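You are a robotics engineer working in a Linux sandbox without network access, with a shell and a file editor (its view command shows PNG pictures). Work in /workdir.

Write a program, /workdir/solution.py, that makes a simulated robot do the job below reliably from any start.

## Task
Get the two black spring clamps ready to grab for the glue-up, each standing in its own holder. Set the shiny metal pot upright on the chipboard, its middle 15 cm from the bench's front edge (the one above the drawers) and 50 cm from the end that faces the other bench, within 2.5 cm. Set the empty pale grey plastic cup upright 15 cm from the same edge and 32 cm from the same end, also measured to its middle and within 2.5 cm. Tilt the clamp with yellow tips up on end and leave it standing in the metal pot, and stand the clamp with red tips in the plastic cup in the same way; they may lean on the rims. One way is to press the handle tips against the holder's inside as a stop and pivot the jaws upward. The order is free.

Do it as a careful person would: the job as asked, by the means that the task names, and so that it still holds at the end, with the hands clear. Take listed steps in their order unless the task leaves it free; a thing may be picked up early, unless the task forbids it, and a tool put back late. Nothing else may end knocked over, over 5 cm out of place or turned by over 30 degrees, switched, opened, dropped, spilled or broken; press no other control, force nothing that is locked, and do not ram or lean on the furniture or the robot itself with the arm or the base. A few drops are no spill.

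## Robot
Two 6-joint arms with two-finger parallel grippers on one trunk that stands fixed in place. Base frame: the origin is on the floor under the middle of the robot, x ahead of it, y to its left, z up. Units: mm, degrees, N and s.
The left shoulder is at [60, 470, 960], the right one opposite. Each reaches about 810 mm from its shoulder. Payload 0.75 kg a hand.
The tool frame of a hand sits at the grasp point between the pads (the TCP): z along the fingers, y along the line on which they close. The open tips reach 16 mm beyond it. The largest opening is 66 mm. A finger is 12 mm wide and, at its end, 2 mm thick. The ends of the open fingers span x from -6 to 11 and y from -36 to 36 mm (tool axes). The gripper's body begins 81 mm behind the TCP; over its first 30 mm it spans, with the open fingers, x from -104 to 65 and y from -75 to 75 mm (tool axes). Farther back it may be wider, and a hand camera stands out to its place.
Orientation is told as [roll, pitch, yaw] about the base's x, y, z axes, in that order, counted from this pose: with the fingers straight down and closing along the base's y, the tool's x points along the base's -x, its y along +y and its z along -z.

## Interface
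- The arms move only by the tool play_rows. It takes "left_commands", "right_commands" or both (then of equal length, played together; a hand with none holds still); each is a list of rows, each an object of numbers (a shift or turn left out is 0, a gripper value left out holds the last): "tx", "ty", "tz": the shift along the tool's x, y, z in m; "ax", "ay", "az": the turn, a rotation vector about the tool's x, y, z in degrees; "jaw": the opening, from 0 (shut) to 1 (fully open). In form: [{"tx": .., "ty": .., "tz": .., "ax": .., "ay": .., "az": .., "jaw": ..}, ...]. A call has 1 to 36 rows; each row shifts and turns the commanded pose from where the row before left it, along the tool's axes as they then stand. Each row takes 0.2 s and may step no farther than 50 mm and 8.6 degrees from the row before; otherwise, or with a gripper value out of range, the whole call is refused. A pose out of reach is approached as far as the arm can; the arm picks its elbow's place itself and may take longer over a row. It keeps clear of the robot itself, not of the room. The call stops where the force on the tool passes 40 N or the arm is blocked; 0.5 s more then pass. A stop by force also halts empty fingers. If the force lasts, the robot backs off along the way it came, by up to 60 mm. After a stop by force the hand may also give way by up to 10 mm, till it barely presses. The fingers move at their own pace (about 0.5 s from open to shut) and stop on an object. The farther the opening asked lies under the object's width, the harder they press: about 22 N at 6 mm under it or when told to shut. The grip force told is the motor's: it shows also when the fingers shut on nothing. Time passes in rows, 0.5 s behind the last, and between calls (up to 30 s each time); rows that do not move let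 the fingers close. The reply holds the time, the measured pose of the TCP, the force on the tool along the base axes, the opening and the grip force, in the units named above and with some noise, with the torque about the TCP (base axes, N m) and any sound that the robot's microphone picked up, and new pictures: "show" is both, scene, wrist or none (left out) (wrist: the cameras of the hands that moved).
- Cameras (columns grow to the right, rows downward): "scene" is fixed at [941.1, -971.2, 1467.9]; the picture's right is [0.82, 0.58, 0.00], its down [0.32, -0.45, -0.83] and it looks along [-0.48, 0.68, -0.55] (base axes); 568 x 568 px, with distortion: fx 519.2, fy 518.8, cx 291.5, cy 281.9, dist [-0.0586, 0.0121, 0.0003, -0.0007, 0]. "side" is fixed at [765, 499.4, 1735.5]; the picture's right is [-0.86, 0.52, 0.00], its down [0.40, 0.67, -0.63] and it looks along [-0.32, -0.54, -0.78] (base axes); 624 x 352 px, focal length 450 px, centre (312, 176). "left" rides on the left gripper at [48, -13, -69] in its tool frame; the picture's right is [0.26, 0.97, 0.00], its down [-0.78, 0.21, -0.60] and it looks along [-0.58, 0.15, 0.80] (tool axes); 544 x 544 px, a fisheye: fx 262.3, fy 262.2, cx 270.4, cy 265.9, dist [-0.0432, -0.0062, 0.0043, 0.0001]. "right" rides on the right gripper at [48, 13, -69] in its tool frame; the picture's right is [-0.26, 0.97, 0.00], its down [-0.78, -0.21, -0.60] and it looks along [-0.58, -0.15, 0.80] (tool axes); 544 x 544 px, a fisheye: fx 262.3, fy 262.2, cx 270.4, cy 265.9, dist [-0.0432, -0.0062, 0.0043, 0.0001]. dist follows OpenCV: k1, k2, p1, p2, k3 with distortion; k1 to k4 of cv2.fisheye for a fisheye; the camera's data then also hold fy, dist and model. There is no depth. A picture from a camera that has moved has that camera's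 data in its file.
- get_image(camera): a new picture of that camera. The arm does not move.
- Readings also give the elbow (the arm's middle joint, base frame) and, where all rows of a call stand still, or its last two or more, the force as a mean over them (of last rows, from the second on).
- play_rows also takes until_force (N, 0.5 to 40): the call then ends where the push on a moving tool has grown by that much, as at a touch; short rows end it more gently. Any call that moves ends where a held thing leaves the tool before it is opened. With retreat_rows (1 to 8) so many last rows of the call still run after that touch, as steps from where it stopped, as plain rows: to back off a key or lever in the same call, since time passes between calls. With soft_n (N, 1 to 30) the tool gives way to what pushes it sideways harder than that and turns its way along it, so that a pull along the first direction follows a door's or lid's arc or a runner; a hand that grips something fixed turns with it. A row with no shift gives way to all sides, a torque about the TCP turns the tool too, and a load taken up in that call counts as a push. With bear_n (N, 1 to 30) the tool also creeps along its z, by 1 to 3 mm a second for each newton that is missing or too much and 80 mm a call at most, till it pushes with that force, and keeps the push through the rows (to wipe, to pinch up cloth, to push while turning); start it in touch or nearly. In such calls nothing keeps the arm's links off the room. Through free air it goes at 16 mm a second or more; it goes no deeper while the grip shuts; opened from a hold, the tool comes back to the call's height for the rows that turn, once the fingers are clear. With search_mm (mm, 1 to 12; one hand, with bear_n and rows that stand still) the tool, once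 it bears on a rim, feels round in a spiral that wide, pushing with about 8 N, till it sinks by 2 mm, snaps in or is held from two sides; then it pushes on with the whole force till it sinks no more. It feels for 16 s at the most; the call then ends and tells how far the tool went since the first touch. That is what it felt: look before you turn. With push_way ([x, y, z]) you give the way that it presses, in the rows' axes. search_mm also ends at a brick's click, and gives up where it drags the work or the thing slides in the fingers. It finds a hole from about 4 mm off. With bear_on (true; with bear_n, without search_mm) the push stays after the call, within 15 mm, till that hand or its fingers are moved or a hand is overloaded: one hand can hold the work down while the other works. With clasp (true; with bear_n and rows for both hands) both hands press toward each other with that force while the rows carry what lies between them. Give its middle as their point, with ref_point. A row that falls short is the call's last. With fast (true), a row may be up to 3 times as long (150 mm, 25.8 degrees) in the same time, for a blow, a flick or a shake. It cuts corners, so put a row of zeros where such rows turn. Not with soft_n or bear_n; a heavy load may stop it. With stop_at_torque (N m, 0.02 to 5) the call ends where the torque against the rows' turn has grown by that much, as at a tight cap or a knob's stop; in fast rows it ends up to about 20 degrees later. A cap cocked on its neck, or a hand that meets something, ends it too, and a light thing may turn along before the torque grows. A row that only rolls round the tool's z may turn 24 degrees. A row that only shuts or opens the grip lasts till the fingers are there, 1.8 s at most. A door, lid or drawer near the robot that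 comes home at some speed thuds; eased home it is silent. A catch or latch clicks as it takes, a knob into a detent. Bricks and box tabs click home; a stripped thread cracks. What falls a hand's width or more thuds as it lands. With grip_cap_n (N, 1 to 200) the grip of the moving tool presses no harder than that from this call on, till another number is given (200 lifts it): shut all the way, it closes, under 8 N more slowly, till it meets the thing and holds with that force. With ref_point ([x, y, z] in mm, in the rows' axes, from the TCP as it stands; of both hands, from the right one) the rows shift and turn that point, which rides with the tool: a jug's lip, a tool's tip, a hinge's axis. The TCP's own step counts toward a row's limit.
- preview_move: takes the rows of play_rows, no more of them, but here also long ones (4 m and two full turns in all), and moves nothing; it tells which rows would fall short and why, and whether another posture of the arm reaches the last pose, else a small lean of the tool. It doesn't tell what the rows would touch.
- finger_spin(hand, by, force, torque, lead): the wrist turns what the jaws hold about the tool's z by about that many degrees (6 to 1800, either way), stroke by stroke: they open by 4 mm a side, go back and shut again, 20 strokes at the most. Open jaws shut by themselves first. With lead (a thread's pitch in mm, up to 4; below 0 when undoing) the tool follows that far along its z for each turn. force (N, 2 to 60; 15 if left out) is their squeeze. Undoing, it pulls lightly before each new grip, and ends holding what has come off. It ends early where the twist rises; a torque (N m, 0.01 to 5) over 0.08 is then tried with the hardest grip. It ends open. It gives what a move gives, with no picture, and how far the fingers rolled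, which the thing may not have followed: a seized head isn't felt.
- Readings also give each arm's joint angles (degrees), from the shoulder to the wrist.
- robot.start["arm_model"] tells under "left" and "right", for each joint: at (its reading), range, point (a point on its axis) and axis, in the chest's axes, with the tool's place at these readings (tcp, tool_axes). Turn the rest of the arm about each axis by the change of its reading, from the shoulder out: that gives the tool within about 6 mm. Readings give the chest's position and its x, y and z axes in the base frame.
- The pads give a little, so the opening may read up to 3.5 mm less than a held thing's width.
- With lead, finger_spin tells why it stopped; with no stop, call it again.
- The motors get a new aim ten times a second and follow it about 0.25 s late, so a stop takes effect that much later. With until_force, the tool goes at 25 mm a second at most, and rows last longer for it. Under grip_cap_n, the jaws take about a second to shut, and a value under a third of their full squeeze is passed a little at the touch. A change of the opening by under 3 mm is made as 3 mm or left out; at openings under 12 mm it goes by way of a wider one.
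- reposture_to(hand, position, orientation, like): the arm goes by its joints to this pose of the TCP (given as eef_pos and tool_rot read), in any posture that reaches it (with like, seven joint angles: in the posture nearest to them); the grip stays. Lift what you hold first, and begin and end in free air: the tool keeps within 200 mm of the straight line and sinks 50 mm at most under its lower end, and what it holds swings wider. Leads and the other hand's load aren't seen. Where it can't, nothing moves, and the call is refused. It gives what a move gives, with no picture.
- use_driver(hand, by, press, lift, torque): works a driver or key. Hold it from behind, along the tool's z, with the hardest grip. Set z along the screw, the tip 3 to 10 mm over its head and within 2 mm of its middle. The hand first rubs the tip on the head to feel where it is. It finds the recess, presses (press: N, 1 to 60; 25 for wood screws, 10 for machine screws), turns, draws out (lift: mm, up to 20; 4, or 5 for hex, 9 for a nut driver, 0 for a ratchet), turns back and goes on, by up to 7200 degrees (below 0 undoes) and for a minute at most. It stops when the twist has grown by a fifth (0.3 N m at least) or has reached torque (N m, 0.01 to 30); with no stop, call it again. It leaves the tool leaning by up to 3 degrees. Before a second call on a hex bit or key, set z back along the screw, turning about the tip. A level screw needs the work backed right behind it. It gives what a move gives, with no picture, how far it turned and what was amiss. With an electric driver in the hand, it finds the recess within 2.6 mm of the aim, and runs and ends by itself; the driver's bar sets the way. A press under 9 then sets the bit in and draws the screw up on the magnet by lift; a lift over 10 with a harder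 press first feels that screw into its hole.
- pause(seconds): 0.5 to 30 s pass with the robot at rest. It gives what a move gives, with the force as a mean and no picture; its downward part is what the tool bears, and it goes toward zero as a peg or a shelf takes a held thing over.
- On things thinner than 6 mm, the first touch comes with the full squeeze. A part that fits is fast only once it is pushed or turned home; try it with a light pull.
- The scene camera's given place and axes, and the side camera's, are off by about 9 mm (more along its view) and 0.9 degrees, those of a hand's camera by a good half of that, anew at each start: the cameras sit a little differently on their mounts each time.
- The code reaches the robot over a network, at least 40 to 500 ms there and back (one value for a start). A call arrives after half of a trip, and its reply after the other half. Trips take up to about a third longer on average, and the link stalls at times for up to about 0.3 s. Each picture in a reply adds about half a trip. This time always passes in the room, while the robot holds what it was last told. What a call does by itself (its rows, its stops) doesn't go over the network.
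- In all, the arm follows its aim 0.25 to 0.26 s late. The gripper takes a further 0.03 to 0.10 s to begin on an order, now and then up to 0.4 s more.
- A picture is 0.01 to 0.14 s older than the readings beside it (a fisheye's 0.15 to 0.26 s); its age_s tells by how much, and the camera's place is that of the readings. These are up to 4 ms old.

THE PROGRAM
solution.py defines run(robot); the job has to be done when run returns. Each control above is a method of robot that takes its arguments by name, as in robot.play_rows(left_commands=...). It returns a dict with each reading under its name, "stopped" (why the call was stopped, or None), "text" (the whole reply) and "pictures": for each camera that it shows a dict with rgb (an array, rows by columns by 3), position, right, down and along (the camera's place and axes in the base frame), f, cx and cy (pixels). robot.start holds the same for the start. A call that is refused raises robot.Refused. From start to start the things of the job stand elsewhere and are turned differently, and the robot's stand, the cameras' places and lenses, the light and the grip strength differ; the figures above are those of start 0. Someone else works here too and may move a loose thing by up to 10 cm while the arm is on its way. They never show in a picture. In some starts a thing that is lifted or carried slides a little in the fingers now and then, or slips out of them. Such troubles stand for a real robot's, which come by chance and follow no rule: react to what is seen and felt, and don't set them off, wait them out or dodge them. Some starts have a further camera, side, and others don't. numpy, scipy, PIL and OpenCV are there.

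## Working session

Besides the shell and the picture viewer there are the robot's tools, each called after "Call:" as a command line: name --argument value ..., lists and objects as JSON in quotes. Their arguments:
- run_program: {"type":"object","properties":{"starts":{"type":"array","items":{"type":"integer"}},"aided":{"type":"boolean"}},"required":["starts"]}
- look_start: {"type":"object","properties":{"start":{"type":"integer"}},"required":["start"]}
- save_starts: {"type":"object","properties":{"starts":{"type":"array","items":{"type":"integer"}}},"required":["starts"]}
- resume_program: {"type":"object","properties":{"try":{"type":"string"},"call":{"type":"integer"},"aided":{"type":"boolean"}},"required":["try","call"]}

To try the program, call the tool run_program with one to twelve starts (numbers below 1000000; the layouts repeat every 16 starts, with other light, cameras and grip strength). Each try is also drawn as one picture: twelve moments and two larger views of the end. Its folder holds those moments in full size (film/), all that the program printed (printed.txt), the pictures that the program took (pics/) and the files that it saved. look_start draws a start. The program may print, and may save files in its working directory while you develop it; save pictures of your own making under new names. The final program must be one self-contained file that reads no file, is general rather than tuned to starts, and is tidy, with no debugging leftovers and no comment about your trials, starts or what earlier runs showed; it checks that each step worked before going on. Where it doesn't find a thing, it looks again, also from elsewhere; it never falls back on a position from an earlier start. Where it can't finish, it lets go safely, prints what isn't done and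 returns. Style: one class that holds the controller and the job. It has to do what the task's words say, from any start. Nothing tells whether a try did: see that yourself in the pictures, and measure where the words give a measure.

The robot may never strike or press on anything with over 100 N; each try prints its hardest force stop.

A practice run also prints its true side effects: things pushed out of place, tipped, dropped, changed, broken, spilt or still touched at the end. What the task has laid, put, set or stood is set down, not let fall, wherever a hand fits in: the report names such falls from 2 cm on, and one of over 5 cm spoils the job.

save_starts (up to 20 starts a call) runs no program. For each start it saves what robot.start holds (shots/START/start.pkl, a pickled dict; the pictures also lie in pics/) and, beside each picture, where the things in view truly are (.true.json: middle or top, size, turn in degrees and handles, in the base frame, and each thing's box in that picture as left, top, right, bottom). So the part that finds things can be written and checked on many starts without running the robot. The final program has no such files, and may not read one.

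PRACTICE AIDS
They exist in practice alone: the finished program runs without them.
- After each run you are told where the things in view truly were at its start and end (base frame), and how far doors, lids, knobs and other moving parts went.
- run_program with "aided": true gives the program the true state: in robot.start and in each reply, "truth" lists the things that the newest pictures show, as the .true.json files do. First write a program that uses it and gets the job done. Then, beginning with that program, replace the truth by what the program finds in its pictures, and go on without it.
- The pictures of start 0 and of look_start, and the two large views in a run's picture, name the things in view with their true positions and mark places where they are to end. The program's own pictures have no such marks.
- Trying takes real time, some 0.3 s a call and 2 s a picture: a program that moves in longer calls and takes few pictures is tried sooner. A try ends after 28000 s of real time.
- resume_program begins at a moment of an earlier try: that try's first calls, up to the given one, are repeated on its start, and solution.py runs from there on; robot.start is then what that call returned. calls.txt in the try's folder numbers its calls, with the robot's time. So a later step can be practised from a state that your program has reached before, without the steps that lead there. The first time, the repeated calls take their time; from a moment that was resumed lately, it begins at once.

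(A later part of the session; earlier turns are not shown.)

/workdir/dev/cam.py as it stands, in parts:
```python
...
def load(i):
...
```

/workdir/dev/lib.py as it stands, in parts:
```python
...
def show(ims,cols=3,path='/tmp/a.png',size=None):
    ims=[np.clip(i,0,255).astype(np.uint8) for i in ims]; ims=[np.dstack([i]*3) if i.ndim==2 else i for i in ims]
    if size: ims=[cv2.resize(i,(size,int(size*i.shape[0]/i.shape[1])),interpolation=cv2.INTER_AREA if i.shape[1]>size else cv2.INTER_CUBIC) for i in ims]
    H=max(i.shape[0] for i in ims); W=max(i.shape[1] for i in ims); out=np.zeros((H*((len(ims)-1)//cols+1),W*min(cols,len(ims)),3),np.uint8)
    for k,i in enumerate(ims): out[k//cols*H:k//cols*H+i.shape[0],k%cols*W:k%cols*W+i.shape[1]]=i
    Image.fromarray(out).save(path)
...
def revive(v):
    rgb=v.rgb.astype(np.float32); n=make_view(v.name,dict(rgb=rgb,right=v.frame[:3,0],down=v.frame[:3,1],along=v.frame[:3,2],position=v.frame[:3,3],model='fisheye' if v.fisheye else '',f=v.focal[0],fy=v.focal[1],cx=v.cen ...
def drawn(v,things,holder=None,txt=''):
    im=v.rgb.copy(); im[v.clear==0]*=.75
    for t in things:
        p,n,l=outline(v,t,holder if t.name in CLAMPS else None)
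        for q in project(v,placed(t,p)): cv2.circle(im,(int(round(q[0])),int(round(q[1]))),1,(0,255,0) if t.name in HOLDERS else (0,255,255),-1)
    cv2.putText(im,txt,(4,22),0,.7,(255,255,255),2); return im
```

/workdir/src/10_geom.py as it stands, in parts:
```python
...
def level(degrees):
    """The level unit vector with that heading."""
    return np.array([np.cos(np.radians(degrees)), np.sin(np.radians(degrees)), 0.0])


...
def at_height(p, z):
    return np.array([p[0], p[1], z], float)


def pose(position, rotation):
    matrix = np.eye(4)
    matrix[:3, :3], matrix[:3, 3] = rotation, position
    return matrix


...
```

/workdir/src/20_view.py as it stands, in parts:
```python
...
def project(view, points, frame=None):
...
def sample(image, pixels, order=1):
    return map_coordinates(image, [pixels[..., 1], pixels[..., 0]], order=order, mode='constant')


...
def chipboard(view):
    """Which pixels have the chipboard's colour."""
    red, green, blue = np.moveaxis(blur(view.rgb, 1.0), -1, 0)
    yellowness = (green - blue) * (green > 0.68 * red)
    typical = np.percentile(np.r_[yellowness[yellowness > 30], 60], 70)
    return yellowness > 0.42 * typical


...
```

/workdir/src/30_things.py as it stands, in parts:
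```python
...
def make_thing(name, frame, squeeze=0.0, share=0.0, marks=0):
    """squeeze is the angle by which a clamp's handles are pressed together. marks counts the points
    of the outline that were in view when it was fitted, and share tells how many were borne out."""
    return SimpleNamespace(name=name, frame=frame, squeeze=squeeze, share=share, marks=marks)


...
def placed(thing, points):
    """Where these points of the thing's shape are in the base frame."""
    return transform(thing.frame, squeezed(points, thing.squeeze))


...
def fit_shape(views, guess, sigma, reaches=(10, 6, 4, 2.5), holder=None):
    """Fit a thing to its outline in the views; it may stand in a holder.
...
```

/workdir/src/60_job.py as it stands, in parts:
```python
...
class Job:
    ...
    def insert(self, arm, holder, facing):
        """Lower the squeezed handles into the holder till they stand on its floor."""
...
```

View /tmp/a.png

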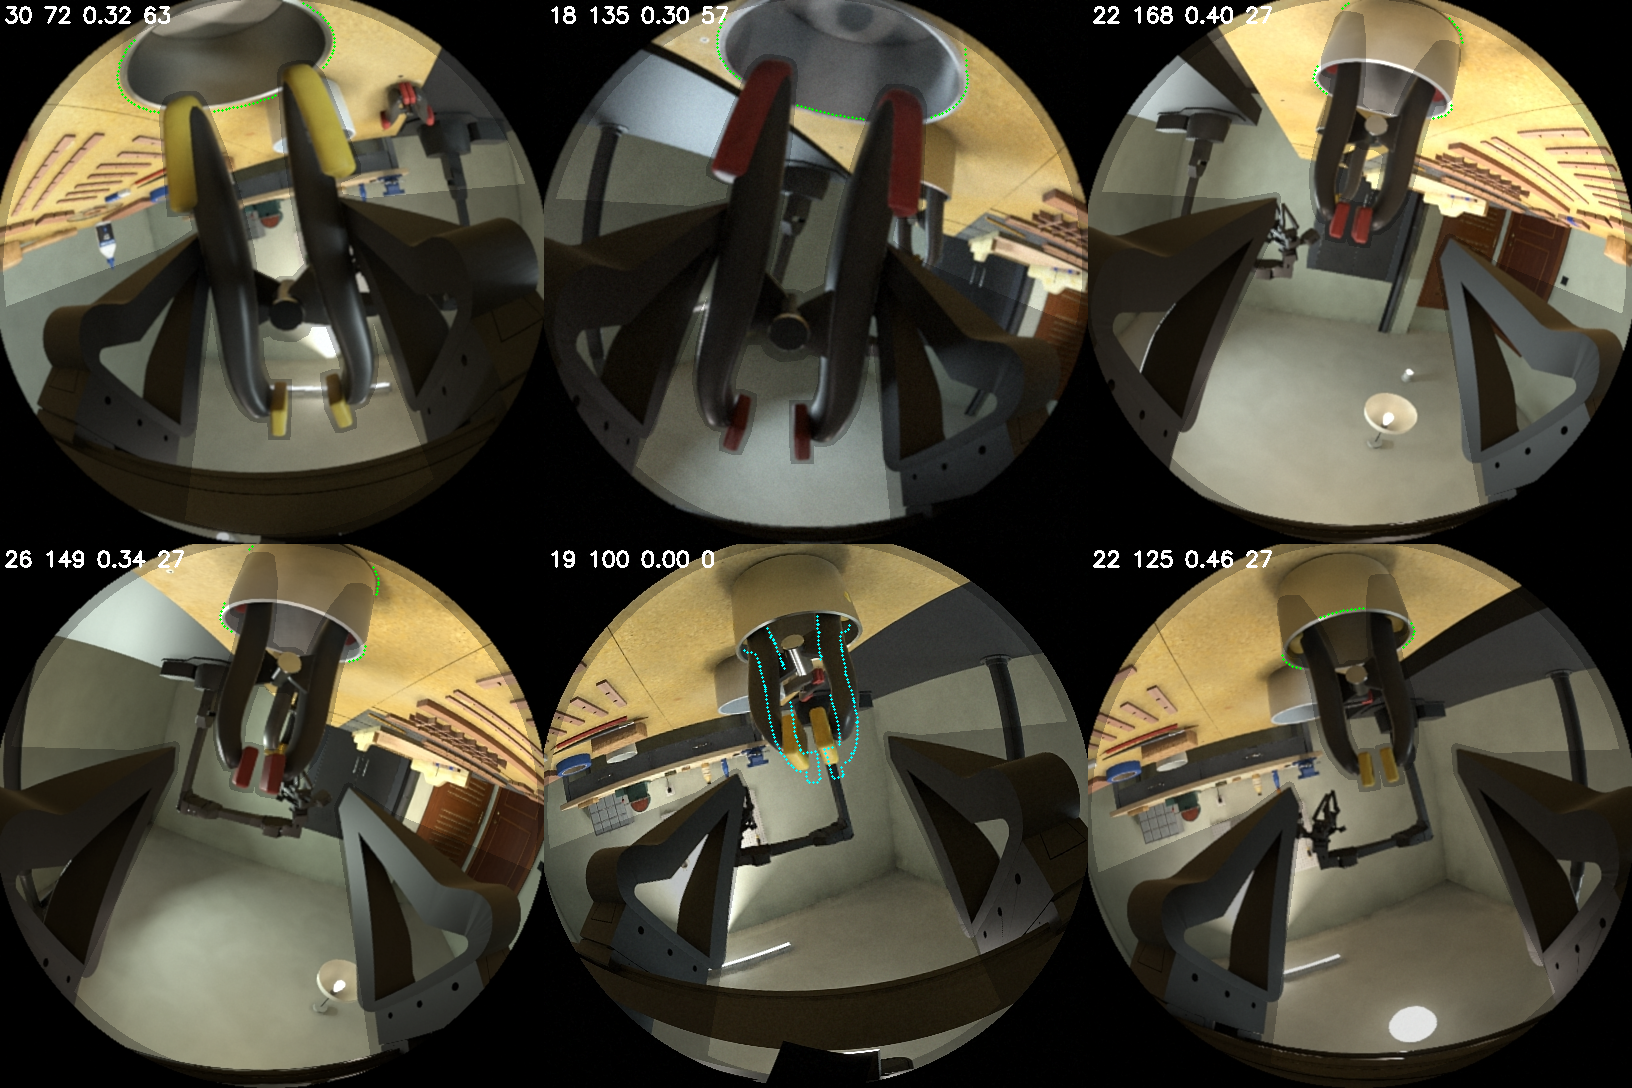

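```bash
cd /workdir; export OMP_NUM_THREADS=1 OPENBLAS_NUM_THREADS=1; cat > /tmp/t.py <<'E'
import sys; sys.path.insert(0,'/workdir/dev')
import lib
from lib import *
rng=np.random.default_rng(0)
C=[c for f in sorted(glob.glob('/workdir/cases/*.pkl')) for c in pickle.load(open(f,'rb')) if c['name'] in HOLDERS]
orig=lib.outline
def informative(view,thing,holder):
    p,n,l=orig(view,thing,holder)
    if thing.name in HOLDERS:
        if not hasattr(view,'board'): view.board=chipboard(view).astype(np.uint8)
        k=sample(view.board,project(view,placed(thing,p))+7*n,0)>0
        return p[k],n[k],l[k]
    return p,n,l
res={}
for c in C:
    v=revive(c['view']); old=c['things'][c['name']]; st=c['stack']
    stage='insert' if 'insert' in st else 'inspect' if 'inspect' in st else 'setdown' if 'set_down' in st else 'pick'
    tr=[t for t in c['truth'] if t['name']=={'pot':'oil pot','cup':'mixing cup'}[c['name']]]
    moved=not tr or np.hypot(*(np.array(tr[0]['centre'][:2])-old.frame[:2,3]))>25
    a=rng.uniform(0,360)
    for var,(o,sig) in dict(A=(orig,UPRIGHT),B=(orig,[15,15,3,1,1,.01,.01]),C=(informative,[15,15,3,1,1,.01,.01])).items():
        lib.outline=o
        for kind,off in (('true',0),('false',70)):
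            if moved and not off: kind='false'
            if moved and off: continue
            g=make_thing(c['name'],pose(at_height(old.frame[:3,3]+off*level(a),860),np.eye(3)))
            t=fit_shape([v],g,sig,(16,10,6,4,2.5))
            if kind=='false' and not moved and np.linalg.norm(t.frame[:2,3]-old.frame[:2,3])<10: continue
            res.setdefault((stage,c['name'],kind,var),[]).append((t.share,t.marks,t.frame[2,3]-860,*(t.frame[:2,3]-tr[0]['centre'][:2] if tr else (0,0))))
for k in sorted(res):
    r=np.array(res[k]); s=np.sort(r[:,0])
    print(k,len(r),s[:5].round(2) if k[2]=='true' else s[-3:].round(2),'marks',int(r[:,1].min()),int(np.median(r[:,1])), ('z %.1f..%.1f'%(r[:,2].min(),r[:,2].max())) if k[2]=='true' else '')
E
python /tmp/t.py
```

```text
('insert', 'cup', 'false', 'A') 10 [0.03 0.08 0.14] marks 38 60 
('insert', 'cup', 'false', 'B') 10 [0.07 0.11 0.16] marks 38 56 
('insert', 'cup', 'false', 'C') 10 [0.04 0.08 0.28] marks 4 14 
('insert', 'cup', 'true', 'A') 10 [0.3  0.55 0.65 0.71 0.73] marks 54 56 z -0.3..0.3
('insert', 'cup', 'true', 'B') 10 [0.91 0.91 0.93 0.93 0.95] marks 54 56 z -1.3..2.1
('insert', 'cup', 'true', 'C') 10 [0.91 0.91 0.92 0.93 0.96] marks 50 54 z -1.3..2.1
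('insert', 'pot', 'false', 'A') 15 [0.12 0.16 0.24] marks 26 55 
('insert', 'pot', 'false', 'B') 15 [0.12 0.2  0.4 ] marks 7 52 
('insert', 'pot', 'false', 'C') 15 [0.1  0.2  0.22] marks 0 16 
('insert', 'pot', 'true', 'A') 15 [0.32 0.69 0.71 0.79 0.89] marks 53 102 z -0.1..0.2
('insert', 'pot', 'true', 'B') 15 [0.86 0.88 0.89 0.94 0.97] marks 53 101 z -2.7..0.6
('insert', 'pot', 'true', 'C') 15 [0.94 0.97 0.98 0.98 0.98] marks 53 90 z -2.7..0.6
('inspect', 'cup', 'false', 'A') 4 [0.02 0.03 0.1 ] marks 44 60 
('inspect', 'cup', 'false', 'B') 4 [0.07 0.08 0.1 ] marks 40 59 
('inspect', 'cup', 'false', 'C') 4 [0.02 0.09 0.09] marks 26 55 
('inspect', 'cup', 'true', 'A') 4 [0.34 0.4  0.52 0.56] marks 27 30 z -0.0..0.0
('inspect', 'cup', 'true', 'B') 4 [0.38 0.4  0.5  0.52] marks 26 31 z -0.2..0.7
('inspect', 'cup', 'true', 'C') 4 [0.38 0.4  0.52 0.58] marks 25 31 z -0.2..0.7
('inspect', 'pot', 'false', 'A') 5 [0.   0.02 0.05] marks 42 47 
('inspect', 'pot', 'false', 'B') 5 [0.02 0.05 0.06] marks 42 52 
('inspect', 'pot', 'false', 'C') 5 [0.02 0.02 0.05] marks 28 41 
('inspect', 'pot', 'true', 'A') 5 [0.46 0.5  0.52 0.6  0.6 ] marks 25 28 z -0.0..0.0
('inspect', 'pot', 'true', 'B') 5 [0.46 0.54 0.54 0.6  0.6 ] marks 27 28 z -0.3..0.4
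('inspect', 'pot', 'true', 'C') 5 [0.48 0.5  0.54 0.58 0.6 ] marks 24 27 z -0.3..0.4
('pick', 'cup', 'false', 'A') 26 [0.04 0.1  0.15] marks 44 96 
('pick', 'cup', 'false', 'B') 25 [0.05 0.11 0.13] marks 44 96 
('pick', 'cup', 'false', 'C') 26 [0.04 0.13 0.24] marks 3 45 
('pick', 'cup', 'true', 'A') 24 [0.48 0.49 0.5  0.58 0.61] marks 93 127 z 0.0..0.5
('pick', 'cup', 'true', 'B') 24 [0.45 0.56 0.73 0.74 0.77] marks 93 126 z -0.3..3.4
('pick', 'cup', 'true', 'C') 24 [0.54 0.72 0.73 0.78 0.82] marks 87 116 z -0.3..3.3
('pick', 'pot', 'false', 'A') 26 [0.18 0.2  0.2 ] marks 30 96 
('pick', 'pot', 'false', 'B') 26 [0.16 0.17 0.17] marks 33 97 
('pick', 'pot', 'false', 'C') 26 [0.17 0.2  0.2 ] marks 22 72 
('pick', 'pot', 'true', 'A') 25 [0.91 0.92 0.96 0.97 0.97] marks 93 114 z -0.3..0.3
('pick', 'pot', 'true', 'B') 25 [0.91 0.92 0.96 0.98 0.98] marks 93 113 z -1.0..1.1
('pick', 'pot', 'true', 'C') 25 [0.91 0.96 0.98 0.98 0.99] marks 91 113 z -1.0..1.1
('setdown', 'cup', 'false', 'A') 7 [0.03 0.12 0.14] marks 66 92 
('setdown', 'cup', 'false', 'B') 7 [0.03 0.12 0.13] marks 67 92 
('setdown', 'cup', 'false', 'C') 7 [0.02 0.16 0.2 ] marks 35 62 
('setdown', 'cup', 'true', 'A') 8 [0.78 0.79 0.8  0.8  0.81] marks 97 107 z -0.0..0.2
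('setdown', 'cup', 'true', 'B') 8 [0.93 0.99 1.   1.   1.  ] marks 98 106 z -0.5..1.5
('setdown', 'cup', 'true', 'C') 8 [0.93 0.99 1.   1.   1.  ] marks 98 106 z -0.5..1.5
('setdown', 'pot', 'false', 'A') 8 [0.02 0.07 0.14] marks 45 87 
('setdown', 'pot', 'false', 'B') 8 [0.04 0.06 0.13] marks 47 87 
('setdown', 'pot', 'false', 'C') 8 [0.04 0.08 0.15] marks 39 66 
('setdown', 'pot', 'true', 'A') 8 [1. 1. 1. 1. 1.] marks 95 101 z -0.1..0.2
('setdown', 'pot', 'true', 'B') 8 [1. 1. 1. 1. 1.] marks 94 101 z -0.8..1.1
('setdown', 'pot', 'true', 'C') 8 [1. 1. 1. 1. 1.] marks 94 101 z -0.8..1.1
```

```bash
cd /workdir; export OMP_NUM_THREADS=1 OPENBLAS_NUM_THREADS=1; cat > /tmp/t.py <<'E'
import sys; sys.path.insert(0,'/workdir/dev')
from lib import *
C=[c for f in sorted(glob.glob('/workdir/cases/*.pkl')) for c in pickle.load(open(f,'rb')) if c['name']=='cup' and c['ok'] and 'pick' in c['stack']]
R=[]
for c in C:
    v=revive(c['view']); old=c['things'][c['name']]
    t=fit_shape([v],make_thing('cup',pose(at_height(old.frame[:3,3],860),np.eye(3))),[15,15,3,1,1,.01,.01],(16,10,6,4,2.5))
    R.append((t.share,c,v,t))
R.sort(key=lambda r:r[0])
show([drawn(v,[t],None,f"{c['run']} {c['call']} {s:.2f} z{t.frame[2,3]:.0f}") for s,c,v,t in R[:3]],3)
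E
python /tmp/t.py
```

```text
(no output)
```

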